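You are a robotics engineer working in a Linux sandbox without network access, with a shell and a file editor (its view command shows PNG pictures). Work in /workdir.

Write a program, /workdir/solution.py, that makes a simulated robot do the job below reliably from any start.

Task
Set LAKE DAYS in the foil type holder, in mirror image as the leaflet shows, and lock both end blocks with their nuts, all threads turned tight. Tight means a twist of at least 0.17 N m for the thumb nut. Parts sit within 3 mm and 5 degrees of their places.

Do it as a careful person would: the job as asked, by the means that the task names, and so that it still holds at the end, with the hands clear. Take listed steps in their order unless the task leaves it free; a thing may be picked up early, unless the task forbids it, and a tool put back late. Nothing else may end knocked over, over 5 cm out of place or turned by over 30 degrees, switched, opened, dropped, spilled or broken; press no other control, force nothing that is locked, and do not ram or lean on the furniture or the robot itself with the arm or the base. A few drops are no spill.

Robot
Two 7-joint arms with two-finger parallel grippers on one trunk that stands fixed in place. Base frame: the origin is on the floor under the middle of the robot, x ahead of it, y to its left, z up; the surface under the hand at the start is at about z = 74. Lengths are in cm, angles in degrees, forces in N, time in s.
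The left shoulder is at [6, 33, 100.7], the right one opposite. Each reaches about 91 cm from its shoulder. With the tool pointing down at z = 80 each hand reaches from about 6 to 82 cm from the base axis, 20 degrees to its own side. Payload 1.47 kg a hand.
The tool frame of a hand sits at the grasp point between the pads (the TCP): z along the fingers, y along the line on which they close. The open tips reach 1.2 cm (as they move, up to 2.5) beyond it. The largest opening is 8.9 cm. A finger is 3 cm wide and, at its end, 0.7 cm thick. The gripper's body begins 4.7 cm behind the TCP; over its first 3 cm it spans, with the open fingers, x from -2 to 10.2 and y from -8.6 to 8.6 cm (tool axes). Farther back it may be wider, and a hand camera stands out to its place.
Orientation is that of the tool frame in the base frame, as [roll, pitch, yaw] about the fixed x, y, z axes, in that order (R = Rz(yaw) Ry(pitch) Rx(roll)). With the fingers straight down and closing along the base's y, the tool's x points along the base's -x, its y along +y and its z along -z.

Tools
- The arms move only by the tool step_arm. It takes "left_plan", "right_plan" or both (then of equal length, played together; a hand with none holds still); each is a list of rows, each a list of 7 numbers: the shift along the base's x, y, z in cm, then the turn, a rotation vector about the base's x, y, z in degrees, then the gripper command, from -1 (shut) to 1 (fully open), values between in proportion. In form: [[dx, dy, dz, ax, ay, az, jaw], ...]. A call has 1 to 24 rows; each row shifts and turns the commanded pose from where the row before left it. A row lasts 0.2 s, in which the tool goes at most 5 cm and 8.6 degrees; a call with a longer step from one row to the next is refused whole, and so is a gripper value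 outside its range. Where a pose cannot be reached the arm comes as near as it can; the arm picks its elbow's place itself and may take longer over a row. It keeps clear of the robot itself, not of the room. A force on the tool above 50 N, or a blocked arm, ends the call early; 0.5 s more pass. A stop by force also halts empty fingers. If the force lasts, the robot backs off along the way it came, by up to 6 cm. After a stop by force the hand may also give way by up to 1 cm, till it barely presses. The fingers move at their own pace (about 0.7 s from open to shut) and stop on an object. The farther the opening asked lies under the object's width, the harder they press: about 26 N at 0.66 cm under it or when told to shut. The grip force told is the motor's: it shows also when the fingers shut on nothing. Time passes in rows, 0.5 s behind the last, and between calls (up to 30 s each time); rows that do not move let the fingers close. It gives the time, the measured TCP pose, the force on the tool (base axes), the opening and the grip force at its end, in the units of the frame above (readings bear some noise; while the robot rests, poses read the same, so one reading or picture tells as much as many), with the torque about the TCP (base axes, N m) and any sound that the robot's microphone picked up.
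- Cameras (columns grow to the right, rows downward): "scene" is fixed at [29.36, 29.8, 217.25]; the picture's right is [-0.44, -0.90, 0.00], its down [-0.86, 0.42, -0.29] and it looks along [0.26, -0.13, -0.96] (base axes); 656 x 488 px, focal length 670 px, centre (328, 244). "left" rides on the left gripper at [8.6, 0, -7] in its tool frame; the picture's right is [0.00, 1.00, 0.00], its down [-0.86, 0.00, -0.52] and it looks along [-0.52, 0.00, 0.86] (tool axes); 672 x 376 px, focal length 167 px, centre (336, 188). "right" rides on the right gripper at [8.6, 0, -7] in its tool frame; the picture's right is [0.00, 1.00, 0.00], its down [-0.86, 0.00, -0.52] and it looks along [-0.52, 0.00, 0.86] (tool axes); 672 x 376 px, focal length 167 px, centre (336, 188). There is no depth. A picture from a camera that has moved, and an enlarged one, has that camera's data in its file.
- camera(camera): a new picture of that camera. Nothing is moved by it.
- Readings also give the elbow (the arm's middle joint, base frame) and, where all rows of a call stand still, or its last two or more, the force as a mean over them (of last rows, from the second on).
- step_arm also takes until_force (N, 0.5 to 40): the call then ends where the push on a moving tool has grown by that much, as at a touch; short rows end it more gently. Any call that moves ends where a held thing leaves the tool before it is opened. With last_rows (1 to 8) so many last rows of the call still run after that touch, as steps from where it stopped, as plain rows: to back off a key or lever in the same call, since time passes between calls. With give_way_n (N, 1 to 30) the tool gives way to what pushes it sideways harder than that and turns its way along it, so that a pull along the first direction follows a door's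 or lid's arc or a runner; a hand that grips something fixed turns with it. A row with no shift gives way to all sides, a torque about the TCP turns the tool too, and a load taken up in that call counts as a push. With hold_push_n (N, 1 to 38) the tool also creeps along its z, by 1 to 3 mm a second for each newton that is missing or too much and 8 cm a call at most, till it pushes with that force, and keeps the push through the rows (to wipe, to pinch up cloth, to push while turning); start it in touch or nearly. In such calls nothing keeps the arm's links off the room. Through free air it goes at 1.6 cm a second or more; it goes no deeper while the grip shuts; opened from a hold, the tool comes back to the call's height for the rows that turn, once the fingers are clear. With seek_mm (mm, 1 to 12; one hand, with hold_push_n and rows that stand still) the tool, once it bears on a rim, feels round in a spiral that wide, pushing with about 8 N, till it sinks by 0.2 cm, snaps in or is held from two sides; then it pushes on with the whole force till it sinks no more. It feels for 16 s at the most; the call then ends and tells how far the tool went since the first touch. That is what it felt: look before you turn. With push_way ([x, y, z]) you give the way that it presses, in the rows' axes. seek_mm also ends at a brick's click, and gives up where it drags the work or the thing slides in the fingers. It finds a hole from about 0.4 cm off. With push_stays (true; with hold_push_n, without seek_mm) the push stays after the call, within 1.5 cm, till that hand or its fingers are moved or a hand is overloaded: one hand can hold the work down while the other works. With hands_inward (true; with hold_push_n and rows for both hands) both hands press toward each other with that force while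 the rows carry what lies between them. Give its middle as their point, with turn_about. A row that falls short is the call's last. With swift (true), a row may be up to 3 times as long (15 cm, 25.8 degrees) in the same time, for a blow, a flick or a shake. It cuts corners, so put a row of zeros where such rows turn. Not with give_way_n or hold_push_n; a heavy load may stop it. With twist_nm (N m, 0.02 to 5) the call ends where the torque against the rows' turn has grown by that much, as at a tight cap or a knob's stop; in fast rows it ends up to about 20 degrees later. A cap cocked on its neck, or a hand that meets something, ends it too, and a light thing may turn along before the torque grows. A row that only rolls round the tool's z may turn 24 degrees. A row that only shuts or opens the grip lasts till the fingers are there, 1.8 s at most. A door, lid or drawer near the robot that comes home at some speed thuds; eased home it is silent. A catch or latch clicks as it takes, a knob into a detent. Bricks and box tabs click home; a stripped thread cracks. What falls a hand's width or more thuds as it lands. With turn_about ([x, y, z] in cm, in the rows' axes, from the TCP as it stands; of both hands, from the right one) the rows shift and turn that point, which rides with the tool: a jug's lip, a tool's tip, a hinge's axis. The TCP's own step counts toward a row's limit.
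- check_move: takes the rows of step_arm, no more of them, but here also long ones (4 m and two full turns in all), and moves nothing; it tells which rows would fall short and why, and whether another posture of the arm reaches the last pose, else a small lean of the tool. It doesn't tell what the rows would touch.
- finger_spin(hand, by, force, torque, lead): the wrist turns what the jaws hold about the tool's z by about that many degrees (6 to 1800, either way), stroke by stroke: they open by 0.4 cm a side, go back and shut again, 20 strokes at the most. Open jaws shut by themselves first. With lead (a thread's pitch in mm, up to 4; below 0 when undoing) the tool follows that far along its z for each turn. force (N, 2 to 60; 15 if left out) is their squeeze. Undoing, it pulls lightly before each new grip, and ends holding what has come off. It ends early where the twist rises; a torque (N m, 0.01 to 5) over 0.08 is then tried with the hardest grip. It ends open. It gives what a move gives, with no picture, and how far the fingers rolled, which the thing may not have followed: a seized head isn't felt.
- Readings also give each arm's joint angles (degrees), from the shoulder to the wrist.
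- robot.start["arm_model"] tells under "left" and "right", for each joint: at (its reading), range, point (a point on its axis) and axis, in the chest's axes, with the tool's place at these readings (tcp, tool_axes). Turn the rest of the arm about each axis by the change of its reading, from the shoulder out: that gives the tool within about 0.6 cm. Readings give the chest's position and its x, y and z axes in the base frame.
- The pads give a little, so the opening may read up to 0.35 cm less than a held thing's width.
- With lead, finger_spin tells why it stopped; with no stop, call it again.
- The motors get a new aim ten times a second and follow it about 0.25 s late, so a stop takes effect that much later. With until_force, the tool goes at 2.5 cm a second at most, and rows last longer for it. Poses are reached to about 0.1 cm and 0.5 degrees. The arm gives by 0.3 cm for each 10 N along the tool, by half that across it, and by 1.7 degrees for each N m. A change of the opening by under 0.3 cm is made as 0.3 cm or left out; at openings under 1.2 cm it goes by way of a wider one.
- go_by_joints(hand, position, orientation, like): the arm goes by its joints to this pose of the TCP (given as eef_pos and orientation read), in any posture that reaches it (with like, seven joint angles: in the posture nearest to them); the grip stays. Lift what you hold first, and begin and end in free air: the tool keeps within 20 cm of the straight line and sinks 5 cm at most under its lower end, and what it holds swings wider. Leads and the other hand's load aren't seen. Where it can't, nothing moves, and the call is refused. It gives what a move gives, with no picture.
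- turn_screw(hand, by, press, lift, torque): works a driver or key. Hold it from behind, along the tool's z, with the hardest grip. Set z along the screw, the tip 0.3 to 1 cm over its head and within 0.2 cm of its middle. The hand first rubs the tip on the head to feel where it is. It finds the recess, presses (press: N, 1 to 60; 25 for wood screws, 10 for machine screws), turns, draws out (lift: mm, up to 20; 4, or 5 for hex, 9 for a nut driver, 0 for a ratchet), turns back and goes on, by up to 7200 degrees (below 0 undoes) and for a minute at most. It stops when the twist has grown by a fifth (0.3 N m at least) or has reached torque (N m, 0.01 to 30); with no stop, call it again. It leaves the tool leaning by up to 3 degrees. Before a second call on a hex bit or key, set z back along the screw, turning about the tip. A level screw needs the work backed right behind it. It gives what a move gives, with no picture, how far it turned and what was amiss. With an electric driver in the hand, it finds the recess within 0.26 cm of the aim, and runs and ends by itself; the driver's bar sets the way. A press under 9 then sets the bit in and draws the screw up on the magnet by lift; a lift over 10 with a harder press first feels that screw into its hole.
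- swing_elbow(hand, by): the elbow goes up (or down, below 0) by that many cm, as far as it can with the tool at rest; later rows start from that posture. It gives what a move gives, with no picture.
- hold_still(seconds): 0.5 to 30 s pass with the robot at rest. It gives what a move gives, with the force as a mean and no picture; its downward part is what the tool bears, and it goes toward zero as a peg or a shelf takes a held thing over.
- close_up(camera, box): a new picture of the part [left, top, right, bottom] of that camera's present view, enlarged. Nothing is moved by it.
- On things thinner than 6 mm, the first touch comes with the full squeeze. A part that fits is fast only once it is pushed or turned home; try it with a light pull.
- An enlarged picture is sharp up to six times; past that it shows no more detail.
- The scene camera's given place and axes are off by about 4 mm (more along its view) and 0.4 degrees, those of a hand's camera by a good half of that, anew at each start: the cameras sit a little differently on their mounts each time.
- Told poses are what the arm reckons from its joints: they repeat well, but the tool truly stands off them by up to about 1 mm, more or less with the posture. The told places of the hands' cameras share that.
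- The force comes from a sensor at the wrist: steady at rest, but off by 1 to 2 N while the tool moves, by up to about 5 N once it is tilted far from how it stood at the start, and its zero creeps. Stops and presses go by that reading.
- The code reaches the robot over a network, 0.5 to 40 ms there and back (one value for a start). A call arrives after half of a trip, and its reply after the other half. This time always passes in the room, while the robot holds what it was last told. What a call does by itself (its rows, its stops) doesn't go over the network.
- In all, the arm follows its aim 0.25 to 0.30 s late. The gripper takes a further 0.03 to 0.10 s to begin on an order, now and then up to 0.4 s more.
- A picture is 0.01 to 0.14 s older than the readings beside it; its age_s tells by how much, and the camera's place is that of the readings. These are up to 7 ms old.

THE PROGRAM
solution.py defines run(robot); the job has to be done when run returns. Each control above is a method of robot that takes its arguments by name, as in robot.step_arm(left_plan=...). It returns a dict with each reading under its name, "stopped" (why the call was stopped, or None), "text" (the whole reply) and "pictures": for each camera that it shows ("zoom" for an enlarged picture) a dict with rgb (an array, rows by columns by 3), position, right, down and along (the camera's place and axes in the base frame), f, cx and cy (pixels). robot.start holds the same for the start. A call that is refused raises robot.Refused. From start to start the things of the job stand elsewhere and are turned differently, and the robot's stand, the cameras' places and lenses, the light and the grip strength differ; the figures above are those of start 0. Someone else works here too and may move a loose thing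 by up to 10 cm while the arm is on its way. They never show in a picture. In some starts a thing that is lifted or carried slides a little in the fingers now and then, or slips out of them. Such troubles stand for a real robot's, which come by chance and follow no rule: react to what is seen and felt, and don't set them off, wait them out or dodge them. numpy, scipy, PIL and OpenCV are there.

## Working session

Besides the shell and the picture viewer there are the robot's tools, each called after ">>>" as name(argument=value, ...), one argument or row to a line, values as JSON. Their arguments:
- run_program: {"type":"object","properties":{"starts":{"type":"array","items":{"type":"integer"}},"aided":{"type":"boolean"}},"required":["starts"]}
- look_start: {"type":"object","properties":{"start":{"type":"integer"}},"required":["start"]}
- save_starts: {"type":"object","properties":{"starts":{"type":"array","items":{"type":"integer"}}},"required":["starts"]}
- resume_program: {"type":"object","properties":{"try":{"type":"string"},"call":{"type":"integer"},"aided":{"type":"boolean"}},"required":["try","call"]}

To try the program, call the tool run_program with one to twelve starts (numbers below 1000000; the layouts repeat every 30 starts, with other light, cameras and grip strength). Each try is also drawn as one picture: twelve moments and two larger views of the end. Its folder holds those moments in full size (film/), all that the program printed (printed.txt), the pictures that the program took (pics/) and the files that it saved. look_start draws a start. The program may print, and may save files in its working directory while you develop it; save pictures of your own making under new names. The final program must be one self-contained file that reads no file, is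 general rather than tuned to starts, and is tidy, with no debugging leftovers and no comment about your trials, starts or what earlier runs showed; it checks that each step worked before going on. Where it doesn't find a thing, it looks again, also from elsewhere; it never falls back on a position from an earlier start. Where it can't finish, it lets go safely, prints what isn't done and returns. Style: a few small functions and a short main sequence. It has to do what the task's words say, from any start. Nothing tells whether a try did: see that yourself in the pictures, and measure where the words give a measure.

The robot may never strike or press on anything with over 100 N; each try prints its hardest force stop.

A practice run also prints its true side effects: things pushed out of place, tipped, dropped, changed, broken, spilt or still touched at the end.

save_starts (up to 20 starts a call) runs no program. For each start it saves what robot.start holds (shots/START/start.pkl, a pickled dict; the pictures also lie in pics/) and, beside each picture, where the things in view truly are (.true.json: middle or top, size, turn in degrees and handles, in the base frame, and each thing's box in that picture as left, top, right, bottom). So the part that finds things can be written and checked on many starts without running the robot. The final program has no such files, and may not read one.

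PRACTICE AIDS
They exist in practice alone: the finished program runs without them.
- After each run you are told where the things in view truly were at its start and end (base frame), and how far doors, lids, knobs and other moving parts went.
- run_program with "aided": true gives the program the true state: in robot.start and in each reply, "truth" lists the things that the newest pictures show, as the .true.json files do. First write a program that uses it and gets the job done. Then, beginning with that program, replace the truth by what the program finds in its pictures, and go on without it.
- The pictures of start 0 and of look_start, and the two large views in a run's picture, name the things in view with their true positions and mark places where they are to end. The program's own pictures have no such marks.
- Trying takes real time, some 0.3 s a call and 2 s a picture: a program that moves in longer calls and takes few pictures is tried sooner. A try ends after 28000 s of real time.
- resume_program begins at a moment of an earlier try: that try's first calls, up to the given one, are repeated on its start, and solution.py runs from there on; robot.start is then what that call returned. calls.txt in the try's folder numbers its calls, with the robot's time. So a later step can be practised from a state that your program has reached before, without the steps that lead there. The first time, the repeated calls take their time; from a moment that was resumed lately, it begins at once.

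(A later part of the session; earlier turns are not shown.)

```bash
cd /workdir && cat src/a_base.py src/g_stock.py
```

```text
"""Set LAKE DAYS in the foil type holder and lock both end blocks with their nuts.

Lengths are in cm and angles in degrees; poses are 4x4 matrices in the robot's base frame.
The holder's frame has its origin in the middle of the plate's top, x along the row to the
robot's right, y toward the handle and z up. A type that is set has the same axes.
"""
from collections import Counter
from contextlib import suppress
from copy import copy
from dataclasses import dataclass, replace
from functools import lru_cache
from itertools import product

import cv2
import numpy as np
from scipy.spatial.transform import Rotation

# ---------------------------------------------------------------- the things of the job

WIDTHS = {'L': 1.6, 'A': 2.25, 'K': 2.05, 'E': 1.75, 'D': 2.15, 'Y': 2.35, 'S': 1.85, 'N': 2.45, 'R': 1.95, 'F': 1.5}
SIZES = {**{letter: (width, 2.4, 2.4) for letter, width in WIDTHS.items()},
         'space': (1.2, 2.4, 2.0), 'block': (5.0, 2.4, 1.0), 'nut': (2.4, 2.4, 1.3), 'unknown': (2.8, 2.8, 2.8)}
# The raised, mirrored letters as seen on the types' faces: polygons in tenths of a millimetre.
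GLYPHS = {
    'L': '21,96 21,-57 -66,-57 -66,-96 66,-96 66,96',
    'A': '-14,96 -99,-96 -56,-96 -33,-44 33,-44 56,-96 99,-96 14,96 | 0,31 16,-6 -16,-6',
    'K': '-68,96 16,5 -88,-96 -31,-96 48,-19 48,-96 89,-96 89,96 48,96 48,27 -15,96',
    'E': '-70,96 -70,58 23,58 23,20 -67,20 -67,-18 23,-18 23,-58 -74,-58 -74,-96 73,-96 73,96',
    'D': '12,96 -35,87 -68,65 -87,34 -94,0 -86,-35 -65,-66 -32,-88 11,-96 93,-96 93,96 | '
         '18,58 50,58 50,-58 16,-58 -18,-51 -37,-36 -47,-17 -50,0 -46,22 -34,41 -13,53',
    'Y': '-104,96 -22,2 -22,-96 22,-96 22,2 104,96 49,96 0,40 -49,96',
    'S': '-22,96 -69,82 -69,33 -35,52 -13,59 10,58 20,54 26,48 14,33 -59,-3 -79,-41 -73,-63 -57,-81 -31,-92 2,-97 '
         '39,-93 77,-78 77,-23 42,-49 17,-59 -12,-58 -27,-48 -13,-29 60,8 79,41 72,65 55,82 25,94',
    'N': '-108,96 -108,-96 -70,-96 61,28 61,-96 108,-96 108,96 70,96 -61,-28 -61,96',
    'R': '4,96 -23,81 -37,63 -42,36 -35,11 -19,-5 -84,-96 -33,-96 7,-38 24,-22 40,-18 40,-96 82,-96 82,96 | '
         '40,60 40,18 17,20 6,26 1,38 5,52 17,58',
    'F': '-61,96 -61,58 15,58 15,24 -60,24 -60,-14 15,-14 15,-96 61,-96 61,96',
}
GLYPH_TOP, TYPE_FACE = 1.2, 1.05
ROW = ['L', 'A', 'K', 'E', 'space', 'D', 'A', 'Y', 'S']
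PLATE_CORNER = (14.10, 3.45, -0.06)
STUD_X, STUD_TOP = 12.45, 2.1
HOLE_X = 1.05
TABLE_Z, MAT_Z, TRAY_Z = -2.8, -1.6, -1.2
NOMINAL_TABLE_Z = 74.0
# Boxes in the holder's frame, as x0, x1, y0, y1, top; later ones lie on earlier ones.
TABLE = (-59.5, 59.5, -38.5, 41.5, TABLE_Z)
MAT = (-43.0, 43.0, -11.2, 41.5, MAT_Z)
TRAYS = [(-37.6, -17.6, -8.7, 6.3, -0.8), (17.6, 37.6, -8.7, 6.3, -0.8)]
TRAY_FLOORS = [(x0 + .5, x1 - .5, y0 + .5, y1 - .5, TRAY_Z) for x0, x1, y0, y1, _ in TRAYS]
HOLDER = [(-14.15, 14.15, -3.5, 3.5, 0.0), (-9.9, 9.9, 1.25, 2.05, 0.8), (-9.9, 9.9, -2.05, -1.25, 0.8),
          (-0.35, 0.35, 3.5, 6.0, -0.3), (-1.1, 1.1, 5.8, 14.0, 0.5)]
STUDS = [(x - .3, x + .3, -.3, .3, STUD_TOP) for x in (-STUD_X, STUD_X)]
LEAFLET_HALF_WIDTH, LEAFLET_FOOT, LEAFLET_SLOPE = 21.5, 23.0, 1.6

# ---------------------------------------------------------------- geometry

UP = np.array([0.0, 0.0, 1.0])


class Trouble(Exception):
    """A step could not be done."""


def name_of(kind):
    return {'space': 'the word space', 'block': 'an end block', 'nut': 'a thumb nut'}.get(kind, f'the type {kind}')


def note(*values):
    print(*[np.round(v, 2) if isinstance(v, (float, np.ndarray, np.floating)) else v for v in values])


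def frame(rotation=np.eye(3), origin=(0, 0, 0)):
    rotation, origin = np.asarray(rotation, float), np.asarray(origin, float)
    pose = np.zeros(np.broadcast_shapes(rotation.shape[:-2], origin.shape[:-1]) + (4, 4))
    pose[..., :3, :3], pose[..., :3, 3], pose[..., 3, 3] = rotation, origin, 1
    return pose


def shift(x=0.0, y=0.0, z=0.0):
    return frame(origin=np.stack(np.broadcast_arrays(x, y, z), -1))


def spin(rotvec):
    rotvec = np.asarray(rotvec, float)
    matrices = Rotation.from_rotvec(rotvec.reshape(-1, 3), degrees=True).as_matrix()
    return frame(matrices.reshape(rotvec.shape[:-1] + (3, 3)))


def turn(axis, degrees):
    return spin(np.multiply.outer(degrees, np.eye(3)['xyz'.index(axis)]))


def moved(pose, by):
    return frame(origin=by) @ pose


def apply(pose, points):
    return points @ np.swapaxes(pose[..., :3, :3], -1, -2) + pose[..., None, :3, 3]


def inv(pose):
    return np.linalg.inv(pose)


def unit(vectors):
    return vectors / np.maximum(np.linalg.norm(vectors, axis=-1, keepdims=True), 1e-9)


def dot(a, b):
    return (a * b).sum(-1)


def rotvec_between(a, b):
    """The turn from pose a to pose b, about the base's axes."""
    return Rotation.from_matrix(b[..., :3, :3] @ np.swapaxes(a[..., :3, :3], -1, -2)).as_rotvec(degrees=True)


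def angle_between(a, b):
    trace = (a[..., :3, :3] * b[..., :3, :3]).sum((-1, -2))
    return np.degrees(np.arccos(np.clip((trace - 1) / 2, -1, 1)))


def distance(a, b):
    return np.linalg.norm(a[..., :3, 3] - b[..., :3, 3], axis=-1)


def tipped_to(direction):
    """The shortest turn that takes the vertical to this direction."""
    axis = np.cross(UP, direction)
    return spin(unit(axis) * np.degrees(np.arctan2(np.linalg.norm(axis, axis=-1), direction[..., 2]))[..., None])


def heading(pose):
    """The pose's turn about its own z, once that axis is set upright."""
    level = inv(tipped_to(pose[:3, 2])) @ pose
    return np.degrees(np.arctan2(level[1, 0], level[0, 0]))


def grid(*axes):
    return np.stack(np.meshgrid(*axes, indexing='ij'), -1).reshape(-1, len(axes))


def steps(limit, step):
    """Evenly spaced values from -limit to limit, with zero among them."""
    count = int(round(limit / step))
    return np.arange(-count, count + 1) * step


def corners(size):
    return grid(*[(-s / 2, s / 2) for s in size])


def lean(tool):
    """How far the tool points off straight down."""
    return np.degrees(np.arccos(np.clip(-tool[..., 2, 2], -1, 1)))


@dataclass(eq=False)
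class Piece:
    """A thing on the bench, with how clearly its edges showed and how well its letter matched."""
    kind: str
    pose: np.ndarray
    clear: float = 0.0
    match: float = 0.0

    @property
    def place(self):
        return self.pose[:3, 3]

    @property
    def corners(self):
        return apply(self.pose, corners(SIZES[self.kind]))


class Bench:
    """The holder's pose, the furniture round it, the pieces that are set and the loose ones known so far."""
    CELL, LOW, SHAPE = 0.1, np.array([-75.0, -60.0]), (1200, 1500)

    def __init__(self, holder):
        self.holder = holder
        self.row, self.loose, self.block_rests = [], [], []
        self.furniture = np.full(self.SHAPE, -30.0, np.float32)
        for x0, x1, y0, y1, top in [TABLE, MAT] + TRAYS + TRAY_FLOORS + HOLDER + STUDS:
            (c0, r0), (c1, r1) = self.cells(np.array([[x0, y0], [x1, y1]]))
            self.furniture[r0:r1 + 1, c0:c1 + 1] = top
        x, y = (np.arange(n) * self.CELL + low for n, low in zip(self.SHAPE[::-1], self.LOW))
        leaflet = np.minimum(MAT_Z + (y - LEAFLET_FOOT) * LEAFLET_SLOPE, 26.0)
        self.furniture[np.ix_(y > LEAFLET_FOOT, abs(x) < LEAFLET_HALF_WIDTH)] = leaflet[y > LEAFLET_FOOT, None]
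        self.furniture[y > TABLE[3]] = 30.0

    def others(self, piece=None):
        return [other for other in self.row + self.loose if other is not piece]

    def cells(self, local):
        cells = np.rint((local[..., :2] - self.LOW) / self.CELL).astype(np.int32)
        return np.clip(cells, 0, np.array(self.SHAPE[::-1], np.int32) - 1)

    def local(self, points):
        return (points - self.holder[:3, 3]) @ self.holder[:3, :3]

    def world(self, points):
        return np.asarray(points, float) @ self.holder[:3, :3].T + self.holder[:3, 3]

    def height(self, points, relief=None):
        """The height of the surface under or over these points."""
        cells = self.cells(self.local(points))
        return (self.furniture if relief is None else relief)[cells[..., 1], cells[..., 0]] + self.holder[2, 3]

    def clearance(self, points, relief):
        return (points[..., 2] - self.height(points, relief)).min(-1)

    def relief(self, without=None, margin=0.2):
        """A height map of the furniture and the pieces, widened by the margin."""
        relief = self.furniture.copy()
        for piece in self.others(without):
            points = self.local(piece.corners)
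            patch = cv2.fillConvexPoly(np.zeros(self.SHAPE, np.uint8), cv2.convexHull(self.cells(points)), 1) > 0
            relief[patch] = np.maximum(relief[patch], points[:, 2].max())
        size = 2 * int(round(margin / self.CELL)) + 1
        return cv2.dilate(relief, np.ones((size, size), np.uint8))


# ---------------------------------------------------------------- keeping track of the pieces

def job_steps():
    """The pieces in the leaflet's order, each with its pose in the holder's frame."""
    def end(pose):
        return [('block', pose @ shift(STUD_X - HOLE_X, 0, 0.5)), ('nut', pose @ shift(STUD_X, 0, 1.65))]

    types, right_face = [], 8.85
    for kind in ROW:
        width, _, height = SIZES[kind]
        types.append((kind, shift(right_face - width / 2, 0, height / 2)))
        right_face -= width + 0.036
    return end(np.eye(4)) + types + end(turn('z', 180))


STEPS = job_steps()
SIDE_VIEWS = toward(np.array([180, 90, 270, 0, 135, 225, 45, 315]), 45)


def missing(bench):
    """The kinds of which the job needs more than are known."""
    return Counter(kind for kind, _ in STEPS) - Counter(piece.kind for piece in bench.others())


def unaccounted(bench):
    """The kinds that an unknown thing may be: the missing ones, and spare letters that aren't known yet."""
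    return sorted(set(missing(bench)) | set(GLYPHS) - {piece.kind for piece in bench.others()})


def on_plate(bench, piece):
    return inside(HOLDER[0], bench.local(piece.place), 0.5)


def on_stud(bench, piece, goal):
    """Whether the piece is a nut that sits right side up on the stud at the goal's end of the holder."""
    x, y, _ = bench.local(piece.place)
    return piece.kind == 'nut' and piece.pose[2, 2] > 0 and np.hypot(x - np.sign(goal[0, 3]) * STUD_X, y) < 0.4


def outside_by(piece, point):
    """How far the point lies outside the piece's box."""
    beyond = abs(apply(inv(piece.pose), point[None])[0]) - np.array(SIZES[piece.kind]) / 2
    return np.inf if piece.kind == 'unknown' else np.linalg.norm(beyond.clip(0))


def covers(piece, point):
    return outside_by(piece, np.r_[point[:2], piece.place[2]]) < 0.6


def inspect(arms, bench, centre, top=UP):
    """Look at a place from above and from its sides till it is plain what lies there, and list that piece.

    A piece without a letter looks the same from both faces; its top is taken to be the one toward the given direction.
    """
    arm = nearest_arm(arms, bench, centre)
    points = centre + box_surface((-2.75, -2.75, -1.5), (2.75, 2.75, 1.5), 3.0)
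    views, piece = [], Piece('unknown', shift(*centre))
    for direction in [UP, *SIDE_VIEWS]:
        if not aim_camera(arm, bench, points, direction):
            continue
        views.append(take_view(arm, points).behind(other for other in bench.others() if other.kind != 'unknown'))
        if len(views) > 1:
            piece = recognise(views, bench, centre, unaccounted(bench))
            is_nothing = piece.clear < 0.47 and len(views) >= (4 if missing(bench) else 2)
            if piece.kind != 'unknown' or is_nothing or len(views) == 6:
                break
    note('  inspect', bench.local(centre), len(views), piece.kind, piece.clear, piece.match, piece.pose[2, :3])
    if piece.clear < 0.52 or any(outside_by(other, piece.place) < 0.4 for other in bench.others()):
        return
    if piece.kind == 'unknown':
        piece = guess_letter(views, bench, piece, [kind for kind in missing(bench) if kind in GLYPHS])
        note('  guess', piece.kind, piece.clear, piece.match, piece.pose[2, :3])
    if piece.kind not in GLYPHS and dot(piece.pose[:3, 2], top) < 0:
        piece.pose = piece.pose @ turn('x', 180)
    bench.loose.append(piece)


def take_stock(arms, bench, views):
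    """Make a new list of the loose pieces from pictures of the whole bench, with a closer look where needed."""
    earlier = [piece for piece in bench.loose if piece.kind != 'unknown']
    bench.loose = [piece for piece in earlier if on_plate(bench, piece)]
    doubtful = []
    for centre, strength in find_blobs(views, bench):
        if any(covers(piece, centre) for piece in bench.others()):
            continue
        above = sorted((view for view in views if view.frames(centre + corners((2.5, 2.5, 2))).all()),
                       key=lambda view: -unit(view.eye - centre)[2])[:3]
        letter = find_letter(above, centre) if len(above) > 1 else None
        same = [piece for piece in earlier if covers(piece, centre)]
        if letter and letter.match > 0.88 and not any(covers(piece, letter.place) for piece in bench.others()):
            bench.loose.append(settled(above, bench, letter))
        elif same and strength > 0.6:
            bench.loose.append(same[0])
        else:
            doubtful.append((centre, 0.0 if any(covers(rest, centre) for rest in bench.block_rests) else strength))
    for centre, strength in sorted(doubtful, key=lambda blob: -blob[1]):
        if (strength > 0.7 or missing(bench)) and not any(covers(piece, centre) for piece in bench.others()):
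            inspect(arms, bench, centre)


def survey_bench(arms, bench):
    return [view for arm in arms for view in survey(call_up(arm, arms, bench), bench)]


def get_bearings(robot, arms):
    """Find the holder, learn how the hands' cameras sit and find the loose pieces."""
    pictures = robot.start['pictures']
    views = [View(pictures['scene'])] + [View(pictures[arm.side], np.eye(4), arm.gap) for arm in arms]
    bench = Bench(locate_holder(views))
    views = []
    for arm in arms:
        park(arm, bench)
    for arm in arms:
        calibrate(call_up(arm, arms, bench), bench)
        views += survey(arm, bench)
    for _ in range(3):
        bench.holder, clear = fit_holder(views, bench.holder)
        if clear > 0.5:
            take_stock(arms, bench, views)
            bench.block_rests = [copy(piece) for piece in bench.loose if piece.kind == 'block']
            return bench
        bench.holder = locate_holder(views + [View(robot.camera(camera='scene')['pictures']['scene'])])
        views = survey_bench(arms, bench)
    raise Trouble('the holder is not to be seen')


def measure_row(arm, bench):
    """The pieces that are set, as a look from above shows them against the plate's edges."""
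    if not aim_camera(arm, bench, bench.world(box_surface((-14.5, -3.6, 0), (14.5, 3.6, 2.5), 3.6)), leeway=16):
        raise Trouble('the holder is out of sight')
    views = [take_view(arm, bench.world(corners((11.0, 7.5, 2.6)) + (x, 0, 1.3))) for x in (-9.3, 0, 9.3)]
    plate = [view.behind(bench.others()) for view in views]
    holder = track(plate, [Outline(plate_edges(), 0.25)] * 3, bench.holder, (0.3, 0.3, 0, 0, 0, 0.5))
    holder = track(plate, [Outline(plate_edges()[1::2], 0.1)] * 3, holder, (0.3, 0, 0.3, 0, 0, 0), axes=holder)
    drift = holder @ inv(bench.holder)
    pieces = [Piece(piece.kind, drift @ piece.pose) for piece in bench.row]
    row = [fit_piece([view.behind(other for other in pieces if other is not piece) for view in views],
                     piece.kind, piece.pose, (0.3, 0.2, 0, 0, 0, 0 if piece.kind == 'nut' else 3)) for piece in pieces]
    note('row', bench.local(holder[:3, 3]), *[f'{p.kind}:{(inv(holder) @ p.pose - goal)[0, 3]:+.2f}({p.match or p.clear:.2f})' for p, (_, goal) in zip(row, STEPS)])
    return [replace(piece, pose=inv(drift) @ piece.pose) for piece in row]


def is_seen(piece):
    return piece.match > 0.8 if piece.kind in GLYPHS else piece.clear > 0.35


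def is_locked(bench, goal):
    """Whether a nut sits on the stud at the goal's end of the holder."""
    return any(on_stud(bench, piece, goal) for piece in bench.others())


def is_in_place(bench, piece, goal, is_newest):
    """Whether a piece in the holder is at its goal. The newest type is held to less, and the last must leave room."""
    off = bench.local(piece.place) - goal[:3, 3]
    if is_newest and piece.kind == ROW[-1] and off[0] < -0.06:
        return False
    return is_seen(piece) and np.linalg.norm(off) < (0.16 if is_newest and piece.kind in GLYPHS else 0.24)


def check_row(arm, bench):
    """Returns the first piece in the holder that is out of its place, if any.

    That one and those after it count as loose again, unless the last nut has shut the row.
    """
    row = measure_row(arm, bench)
    for number, (piece, (kind, goal)) in enumerate(zip(row, STEPS)):
        if kind not in ROW and is_locked(bench, goal):
            continue
        if not is_in_place(bench, piece, goal, piece is row[-1]):
            if not is_locked(bench, STEPS[-1][1]):
                bench.loose += filter(is_seen, row[number:])
                del bench.row[number:]
            return piece
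        if kind in ROW:
            bench.row[number] = piece
    return None
```

```bash
cd /workdir && cat src/c_cam.py src/d_holder.py
```

```text
# ---------------------------------------------------------------- pictures

CAMERA_MOUNT = frame(np.array([[0, 1, 0], [-0.8559, 0, -0.5172], [-0.5172, 0, 0.8559]]).T, (8.57, 0, -7.1))
HAND_F, HAND_SIZE = 167.1, np.array([672, 376])
EDGE_NOISE = 0.06


def hidden_by_box(box, eye, points):
    rays = points - eye
    a, b = ((corner - eye) / np.where(abs(rays) < 1e-6, 1e-6, rays) for corner in box)
    enter, leave = np.minimum(a, b).max(-1), np.maximum(a, b).min(-1)
    return (enter < leave) & (enter > 0) & (enter < 0.99)


def hidden_by_hand(points, gap):
    """Which of these points, given in the tool's frame, the hand hides from its own camera."""
    fingers, rest = gripper_boxes(gap)
    return np.any([hidden_by_box(box, CAMERA_MOUNT[:3, 3], points) for box in np.vstack([fingers, rest[:5]])], axis=0)


def hand_pixels(points):
    """Where points in the tool's frame show in the hand camera's whole picture."""
    local = (points - CAMERA_MOUNT[:3, 3]) @ CAMERA_MOUNT[:3, :3]
    return HAND_F * local[..., :2] / np.maximum(local[..., 2:], 1e-3) + HAND_SIZE / 2


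class View:
    """A picture with its camera's pose and, for a hand's camera, the hand's pose and opening."""

    def __init__(self, picture, mount_error=None, gap=None):
        told = frame(np.array([picture['right'], picture['down'], picture['along']]).T, picture['position'])
        self.tool = None if mount_error is None else told @ inv(CAMERA_MOUNT)
        self.camera = told if mount_error is None else told @ mount_error
        self.gap = gap
        self.blockers = []
        self.f, self.centre = picture['f'], np.array([picture['cx'], picture['cy']]) - 0.5
        self.image = cv2.GaussianBlur(picture['rgb'].astype(np.float32), (0, 0), 0.7)
        self.size = np.array(self.image.shape[1::-1])

    @property
    def eye(self):
        return self.camera[:3, 3]

    def project(self, points):
        local = (points - self.eye) @ self.camera[:3, :3]
        return self.f * local[..., :2] / np.maximum(local[..., 2:], 1e-3) + self.centre

    def pixel_size(self, point):
        return dot(point - self.eye, self.camera[:3, 2]) / self.f

    def frames(self, points):
        pixels = self.project(points)
        return ((pixels > 1) & (pixels < self.size - 2)).all(-1)

    def shows(self, points):
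        shown = self.frames(points)
        if self.gap is not None:
            shown[shown] = ~hidden_by_hand((points[shown] - self.tool[:3, 3]) @ self.tool[:3, :3], self.gap)
        for piece in self.blockers:
            to_piece = inv(piece.pose)
            box = corners(SIZES[piece.kind])[[0, -1]]
            shown[shown] = ~hidden_by_box(box, apply(to_piece, self.eye[None]), apply(to_piece, points[shown]))
        return shown

    def behind(self, pieces):
        """This view, with what these pieces hide left out."""
        view = copy(self)
        view.blockers = list(pieces)
        return view

    def sample(self, pixels, image=None):
        """The picture's values at these pixel places."""
        image = self.image if image is None else image
        flat = pixels.reshape(-1, 2)
        padded = np.zeros((len(flat) // 1024 + 1, 1024, 2), np.float32)
        padded.reshape(-1, 2)[:len(flat)] = np.clip(flat, -1, 4000)
        values = cv2.remap(image, padded, None, cv2.INTER_LINEAR, borderMode=cv2.BORDER_REPLICATE)
        return values.reshape((-1,) + image.shape[2:])[:len(flat)].reshape(pixels.shape[:-1] + image.shape[2:])


def take_tile(arm, middle, zoom):
    """An enlarged picture of the hand camera's view round this pixel."""
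    half = HAND_SIZE / zoom / 2
    middle = np.clip(middle, half, HAND_SIZE - half)
    box = [int(round(v)) for v in (*(middle - half), *(middle + half))]
    return View(arm.robot.close_up(camera=arm.side, box=box)['pictures']['zoom'], arm.mount_error, arm.gap)


def take_view(arm, points):
    """An enlarged picture, from where the hand is, that takes in these points."""
    pixels = hand_pixels(apply(inv(arm.pose), points))
    low, high = pixels.min(0), pixels.max(0)
    return take_tile(arm, (low + high) / 2, float(np.clip((HAND_SIZE / (high - low + 10)).min(), 1.5, 6)))


class Outline:
    """Points on a thing's edges, in its own frame.

    Each has the edge's direction, the normals of two faces of which one must be in sight, the normal
    of a face that must be in sight anyway, and the way in which the picture gets brighter, if known.
    """

    def __init__(self, edges, spacing=0.15):
        rows = []
        for start, end, faces, needed, brighter in edges:
            count = max(1, int(round(np.linalg.norm(end - start) / spacing)))
            rows += [(start + (k + 0.5) / count * (end - start), unit(end - start), faces, needed, brighter)
                     for k in range(count)]
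        self.points, self.along, self.faces, self.needed, self.brighter = map(np.array, zip(*rows))
        self.signed = self.brighter.any(1)


def edge(start, end, faces=(UP, UP), needed=(0, 0, 0), brighter=(0, 0, 0)):
    return tuple(np.asarray(part, float) for part in (start, end, faces, needed, brighter))


def placed(edges, pose):
    turned = pose[:3, :3].T
    return [edge(*apply(pose, np.array([start, end])), *(way @ turned for way in ways)) for start, end, *ways in edges]


def edge_probes(view, outline, pose):
    """The outline's points that the view shows: their indices, pixels and normals in the picture."""
    points = apply(pose, outline.points)
    sight = unit(view.eye - points) @ pose[:3, :3]
    facing = dot(outline.faces, sight[:, None]).max(1) > 0.1
    facing &= dot(outline.needed, sight) >= 0.25 * outline.needed.any(1)
    index = np.flatnonzero(facing)[view.shows(points[facing])]
    pixels = view.project(points[index])
    along, brighter = (view.project(points[index] + 0.01 * way[index] @ pose[:3, :3].T) - pixels
                       for way in (outline.along, outline.brighter))
    normals = unit(along[:, ::-1] * (1, -1))
    return index, pixels, normals * np.where(dot(normals, brighter) < 0, -1, 1)[:, None]


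def edge_field(view, blur):
    """Per pixel: the way the picture brightens, and the doubled angle of its colour edge; both saturate."""
    logs = np.log(view.image + 25)
    gx, gy = (cv2.Sobel(logs, cv2.CV_32F, *order, scale=0.25) for order in ((1, 0), (0, 1)))
    light = np.dstack([gx[..., :2].mean(-1), gy[..., :2].mean(-1)])
    colour = np.dstack([(gx * gx - gy * gy).sum(-1), 2 * (gx * gy).sum(-1)])
    return cv2.GaussianBlur(np.dstack([light / (np.linalg.norm(light, axis=-1, keepdims=True) + 0.2),
                                       colour / ((gx * gx + gy * gy).sum(-1, keepdims=True) + 0.012)]), (0, 0), blur)


def search_edges(views, outlines, starts, offsets, blur):
    """Try each start shifted by each offset against the views' edges. Returns each start's best pose, best first."""
    scores, counts = np.zeros((len(starts), len(offsets))), np.zeros(len(starts))
    for view, outline in zip(views, outlines):
        edges = edge_field(view, max(blur / abs(view.pixel_size(apply(starts[0], outline.points).mean(0))), 0.5))
        for k, start in enumerate(starts):
            index, _, normals = edge_probes(view, outline, start)
            nx, ny = normals.T
            signed = outline.signed[index, None]
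            weights = np.c_[normals * signed, np.c_[nx * nx - ny * ny, 2 * nx * ny] * ~signed].astype(np.float32)
            values = view.sample(view.project(apply(start, outline.points[index]) + offsets[:, None]), edges)
            scores[k] += values.reshape(len(offsets), -1) @ weights.ravel()
            counts[k] += len(index)
    order = np.argsort(-scores.max(1) / np.maximum(counts, 0.7 * counts.max() + 1))
    return moved(np.asarray(starts)[order], offsets[scores.argmax(1)[order]])


def find_edges(view, outline, pose, radius):
    """Search across each shown edge point for the edge in the picture.

    Returns the indices, the places found, the normals and how clear each edge is, from 0 to 1.
    """
    index, pixels, normals = edge_probes(view, outline, pose)
    if not len(index):
        return index, pixels, normals, np.zeros(0)
    reach = np.maximum(radius / view.pixel_size(apply(pose, outline.points[index])), 1.5)
    offsets = steps(min(reach.max(), 40) + 2, 0.5)
    sideways = normals[:, None, None, ::-1] * (1, -1) * np.array([-1.5, 0, 1.5])[:, None]
    strips = pixels[:, None, None] + offsets[:, None, None] * normals[:, None, None] + sideways
    profile = view.sample(strips).mean(2)
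    slope, offsets = profile[:, 4:] - profile[:, :-4], offsets[2:-2]
    signed = outline.signed[index, None]
    contrast = np.where(signed, slope[..., :2].mean(-1), np.linalg.norm(slope, axis=-1) / 1.7).clip(0)
    before, peak, after = contrast[:, :-2], contrast[:, 1:-1], contrast[:, 2:]
    clear = peak / (peak + np.where(signed, 0.2, 0.06) * (profile[:, 3:-3].mean(-1) + 25))
    nearness = offsets[1:-1] / reach[:, None]
    merit = clear * (peak >= before) * (peak > after) * np.exp(-nearness ** 2) * (abs(nearness) <= 1)
    best = (np.arange(len(index)), merit.argmax(1))
    between = 0.25 * (before - after)[best] / np.minimum((before - 2 * peak + after)[best], -1e-6)
    found = offsets[1:-1][best[1]] + between.clip(-0.25, 0.25)
    return index, pixels + found[:, None] * normals, normals, np.where(merit[best] > 0, clear[best], 0)


def track(views, outlines, pose, freedom, radii=(0.3, 0.2, 0.12, 0.07), axes=np.eye(4)):
    """Fit each view's outline to its edges, starting from this pose.

    freedom gives how far the pose may be off: three shifts and three turns along the given axes, 0 where fixed.
    """
    freedom = np.asarray(freedom, float)
    free = freedom > 0
    pivot = frame(axes[:3, :3], pose[:3, 3])

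    def posed(values):
        change = np.zeros(6)
        change[free] = values * freedom[free]
        return pivot @ frame(origin=change[:3]) @ spin(change[3:]) @ inv(pivot) @ pose

    def misses(values, matches):
        parts = []
        for view, outline, (index, pixels, normals, _) in zip(views, outlines, matches):
            points = apply(posed(values), outline.points[index])
            parts.append(dot(view.project(points) - pixels, normals) * view.pixel_size(points))
        return np.concatenate(parts)

    values = np.zeros(free.sum())
    for radius in radii:
        matches = [find_edges(view, outline, posed(values), radius) for view, outline in zip(views, outlines)]
        clear = np.concatenate([match[3] for match in matches]) ** 2
        miss = misses(values, matches)
        slopes = np.array([misses(values + 0.01 * way, matches) - miss for way in np.eye(len(values))]).T / 0.01
        step = np.zeros(len(values))
        for width in radius * np.array([1, 0.6, 0.4, 0.3, 0.3]):
            weight = clear / (1 + ((miss + slopes @ step) / width) ** 2) / EDGE_NOISE ** 2
            step = -np.linalg.solve(slopes.T * weight @ slopes + np.eye(len(values)), slopes.T * weight @ miss + values)
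        values = values + step
    return posed(values)


def support(views, outlines, pose, radius=0.06):
    """How clearly the views show their outlines at this pose, from 0 to 1."""
    clear = np.concatenate([find_edges(view, outline, pose, radius)[3] for view, outline in zip(views, outlines)])
    return clear.sum() / max(len(clear), 20)


def finger_outline(is_open):
    """The silhouette of the fingers' ends, in the frame of their camera's nominal place."""
    outer, tip = (5.135, 1.25) if is_open else (0.6, 2.46)
    lines = [((1.6, outer, tip - 0.6), (1.6, outer, tip - 1.6), (0, 1, 0))]
    lines += 3 * [((1.49, outer - 0.05, tip - 0.19), (1.49, outer - 0.35, tip - 0.19), (0, 0, 1))]
    if is_open:
        lines.append(((0.5, 4.51, tip - 0.07), (-0.5, 4.51, tip - 0.07), (0, -1, 0)))
    edges = [edge(start, end, (-UP, -UP), brighter=outward)
             for side in (1, -1) for start, end, outward in np.array(lines) * (1, side, 1)]
    return Outline(placed(edges, inv(CAMERA_MOUNT)), spacing=0.05)


def fit_mount(views):
    """How a hand's camera sits off its nominal place, from a view of the open and one of the shut fingers."""
    outlines = [finger_outline(True), finger_outline(False)]
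    for view in views:
        view.camera, view.gap = np.eye(4), None
    rough = search_edges(views, outlines, [np.eye(4)], grid(*[steps(0.9, 0.1)] * 3), 0.05)[0]
    pose = track(views, outlines, rough, (0.3, 0.3, 0.3, 0.25, 0.25, 0.4), (0.15, 0.1, 0.06))
    return inv(pose), support(views, outlines, pose)


# ---------------------------------------------------------------- finding the holder

def blueness(colours):
    return (colours[..., 2] - colours[..., 0]) / (colours[..., 2] + colours[..., 0] + 20)


def inside(box, local, margin=0.0):
    x0, x1, y0, y1, _ = box
    x, y = local[..., 0], local[..., 1]
    return (x > x0 - margin) & (x < x1 + margin) & (y > y0 - margin) & (y < y1 + margin)


def locate_holder(views):
    """A first pose of the holder, from the pattern that it and the trays leave on the blue mat."""
    cell = 0.5
    xs, ys = np.arange(0, 130, cell), steps(100, cell)
    points = grid(xs, ys, [NOMINAL_TABLE_Z + 2.0]).reshape(len(xs), len(ys), 3)
    votes = np.zeros(points.shape[:2], np.float32)
    for view in views:
        shown = view.shows(points) & (unit(view.eye - points)[..., 2] > 0.45)
        votes += shown * np.clip((blueness(view.sample(view.project(points))) - 0.05) / 0.1, -1, 1)
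    votes = votes.clip(-1, 1)
    offsets = grid(steps(30, cell), steps(50, cell), [0]).reshape(len(steps(30, cell)), -1, 3)
    best = (-1.0, None)
    for yaw in steps(30, 2.0) - 90:
        local = offsets @ turn('z', yaw)[:3, :3]
        gaps = inside(TRAYS[0], local) | inside(TRAYS[1], local) | inside(HOLDER[0], local) | ~inside(MAT, local)
        pattern = np.where(gaps, -1, 1) * inside((-47, 47, -17, 13, 0), local)
        fit = cv2.matchTemplate(votes, pattern.astype(np.float32), cv2.TM_CCORR) / abs(pattern).sum()
        i, j = np.unravel_index(fit.argmax(), fit.shape)
        place = points[i, j] - offsets[0, 0]
        best = max(best, (fit[i, j], shift(*place[:2], NOMINAL_TABLE_Z - TABLE_Z) @ turn('z', yaw)), key=lambda b: b[0])
    return best[1]


def plate_edges():
    loop = np.array([(1, 1, 1), (-1, 1, 1), (-1, -1, 1), (1, -1, 1)]) * PLATE_CORNER
    return [edge(a, b, brighter=-unit((a + b) * (1, 1, 0))) for a, b in zip(loop, np.roll(loop, -1, 0))]


def fit_holder(views, rough):
    """The holder's pose, as the mean over the views that show most of the plate, and how clearly its edges show."""
    outlines = [Outline(plate_edges(), spacing=0.25)] * len(views)
    starts = rough @ turn('z', steps(2, 1.0))
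    pose = search_edges(views, outlines, starts, grid(steps(1.5, 0.15), steps(1.5, 0.15), steps(0.9, 0.3)), 0.12)[0]
    pose = track(views, outlines, pose, (0.3, 0.3, 0.3, 0, 0, 1.0))
    if abs(pose[2, 3] + TABLE_Z - NOMINAL_TABLE_Z) < 0.35:
        pose[2, 3] = NOMINAL_TABLE_Z - TABLE_Z
    views = [view for view in views if view.shows(apply(pose, outlines[0].points)).mean() > 0.7]
    fits = [track([view], outlines, pose, (0.3, 0.3, 0, 0, 0, 1.0)) for view in views]
    if not fits:
        return pose, 0.0
    mean = frame(turn('z', np.mean([heading(fit) for fit in fits]))[:3, :3], np.mean(fits, 0)[:3, 3])
    return mean, np.mean([support([view], outlines, fit, 0.1) for view, fit in zip(views, fits)])


# ---------------------------------------------------------------- looking

def tool_turns(leans, headings):
    """Orientations of the tool: each lean toward eight sides, at each heading."""
    tips = [np.zeros(3)] + [lean * turn('z', side)[:3, 0] for lean in leans if lean for side in range(0, 360, 45)]
    return (spin(tips)[:, None] @ turn('z', headings) @ TOOL_DOWN).reshape(-1, 4, 4)


def toward(azimuth, elevation):
    return (turn('z', azimuth) @ turn('y', -np.asarray(elevation)))[..., :3, 0]


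def aim_camera(arm, bench, points, direction=UP, leeway=12.0):
    """Bring the camera to about this direction from the points, with all of them in sight. Tells whether it could."""
    middle = points.mean(0)
    ways = (tipped_to(direction) @ tool_turns((leeway / 2, leeway), [0]) @ TOOL_DOWN)[:, :3, 2]
    ways = ways[ways[:, 2] > 0.4]
    eyes = middle + (np.array([1.0, 1.3])[:, None, None] * np.maximum(17.0, 15.0 / ways[:, 2:]) * ways).reshape(-1, 3)
    poses = shift(*eyes.T)[:, None] @ tool_turns((15, 30), steps(165, 15)) @ shift(*-CAMERA_MOUNT[:3, 3])
    poses = poses[np.isfinite(arm.strain(poses, spare=0.5))]
    around = apply(inv(poses), points)
    pixels = hand_pixels(around)
    poses = poses[((pixels > (110, 4)) & (pixels < (562, 280))).all((1, 2)) & ~hidden_by_hand(around, FULL_GAP).any(1)]
    sight = apply(poses, CAMERA_MOUNT[None, :3, 3])[:, 0] - middle
    off = np.degrees(np.arccos(np.clip(unit(sight) @ direction, -1, 1)))
    effort = np.maximum(abs(arm.posture(poses)[3] - arm.roll) / 8, distance(arm.aim, poses) / 4.2)
    poses = poses[np.argsort(effort + 6 * off / leeway + lean(poses) / 6 + np.linalg.norm(sight, axis=-1))[:600]]
    hand = np.vstack([finger_points(FULL_GAP, FULL_GAP), hand_points(FULL_GAP)])
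    poses = poses[bench.clearance(apply(poses, hand), bench.relief(margin=1.0)) > 3.2]
    for _ in range(2):
        for pose in poses[np.isfinite(arm.strain(poses, spare=0.5))][:1]:
            if arm.travel(bench, pose, FULL_GAP):
                return True
    return False


def calibrate(arm, bench):
    """Find how the hand's camera is mounted, from the fingers' silhouettes against the bare table."""
    side = 1 if arm.side == 'right' else -1
    for x, y in ((30, -17), (45, -15), (20, -20)):
        arm.travel(bench, frame(TOOL_DOWN[:3, :3], bench.world((side * x, y, 7.0))), FULL_GAP)
        views = [take_tile(arm, (336, 225), 3.2)]
        arm.set_gap(0)
        views.append(take_tile(arm, (336, 215), 5))
        mount_error, clear = fit_mount(views)
        if clear > 0.5:
            arm.mount_error = mount_error
            return
    raise Trouble(f'the {arm.side} camera does not show its fingers')


def survey(arm, bench):
    """Pictures from above of this arm's half of the bench."""
    side = 1 if arm.side == 'right' else -1
    views = []
    for x, y in ((36, -19), (18, -8), (36, 3), (18, 13), (36, 22)):
        poses = shift(*bench.world((side * x, y, 0))) @ turn('y', -np.arange(0, 50, 5)) @ TOOL_DOWN
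        poses = poses @ shift(*(-26 * UP - CAMERA_MOUNT[:3, 3]))
        for pose in poses[np.isfinite(arm.strain(poses))][:1]:
            arm.travel(bench, pose, FULL_GAP)
            views += [take_tile(arm, (column, 109), 2) for column in (168, 504)]
    return views


def park(arm, bench):
    """Take the hand up and aside, out of the other arm's way, and give the arm an easy posture."""
    if arm.parked:
        return
    side = np.sign(arm.shoulder[1])
    place = arm.shoulder + (28, 17 * side, 0)
    arrived = arm.travel(bench, frame(TOOL_DOWN[:3, :3], place))
    if not arrived:
        arm.go(moved(arm.aim, max(place[2] - arm.aim[2, 3], 0) * UP), 4.0)
    if not arrived or arm.twist > 45:
        with suppress(Trouble):
            arm.call('go_by_joints', position=place.tolist(), orientation=[180, 0, 0], like=[0, -30, 0, 137, 0, 72, 0])
    arm.parked = True


def call_up(arm, arms, bench):
    """Make room for this arm to work, and unwind it if it needs that."""
    for other in arms:
        if other is not arm or arm.twist > 90:
            park(other, bench)
    return arm


def nearest_arm(arms, bench, point):
    return call_up(min(arms, key=lambda arm: np.linalg.norm(arm.shoulder - point)), arms, bench)
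```

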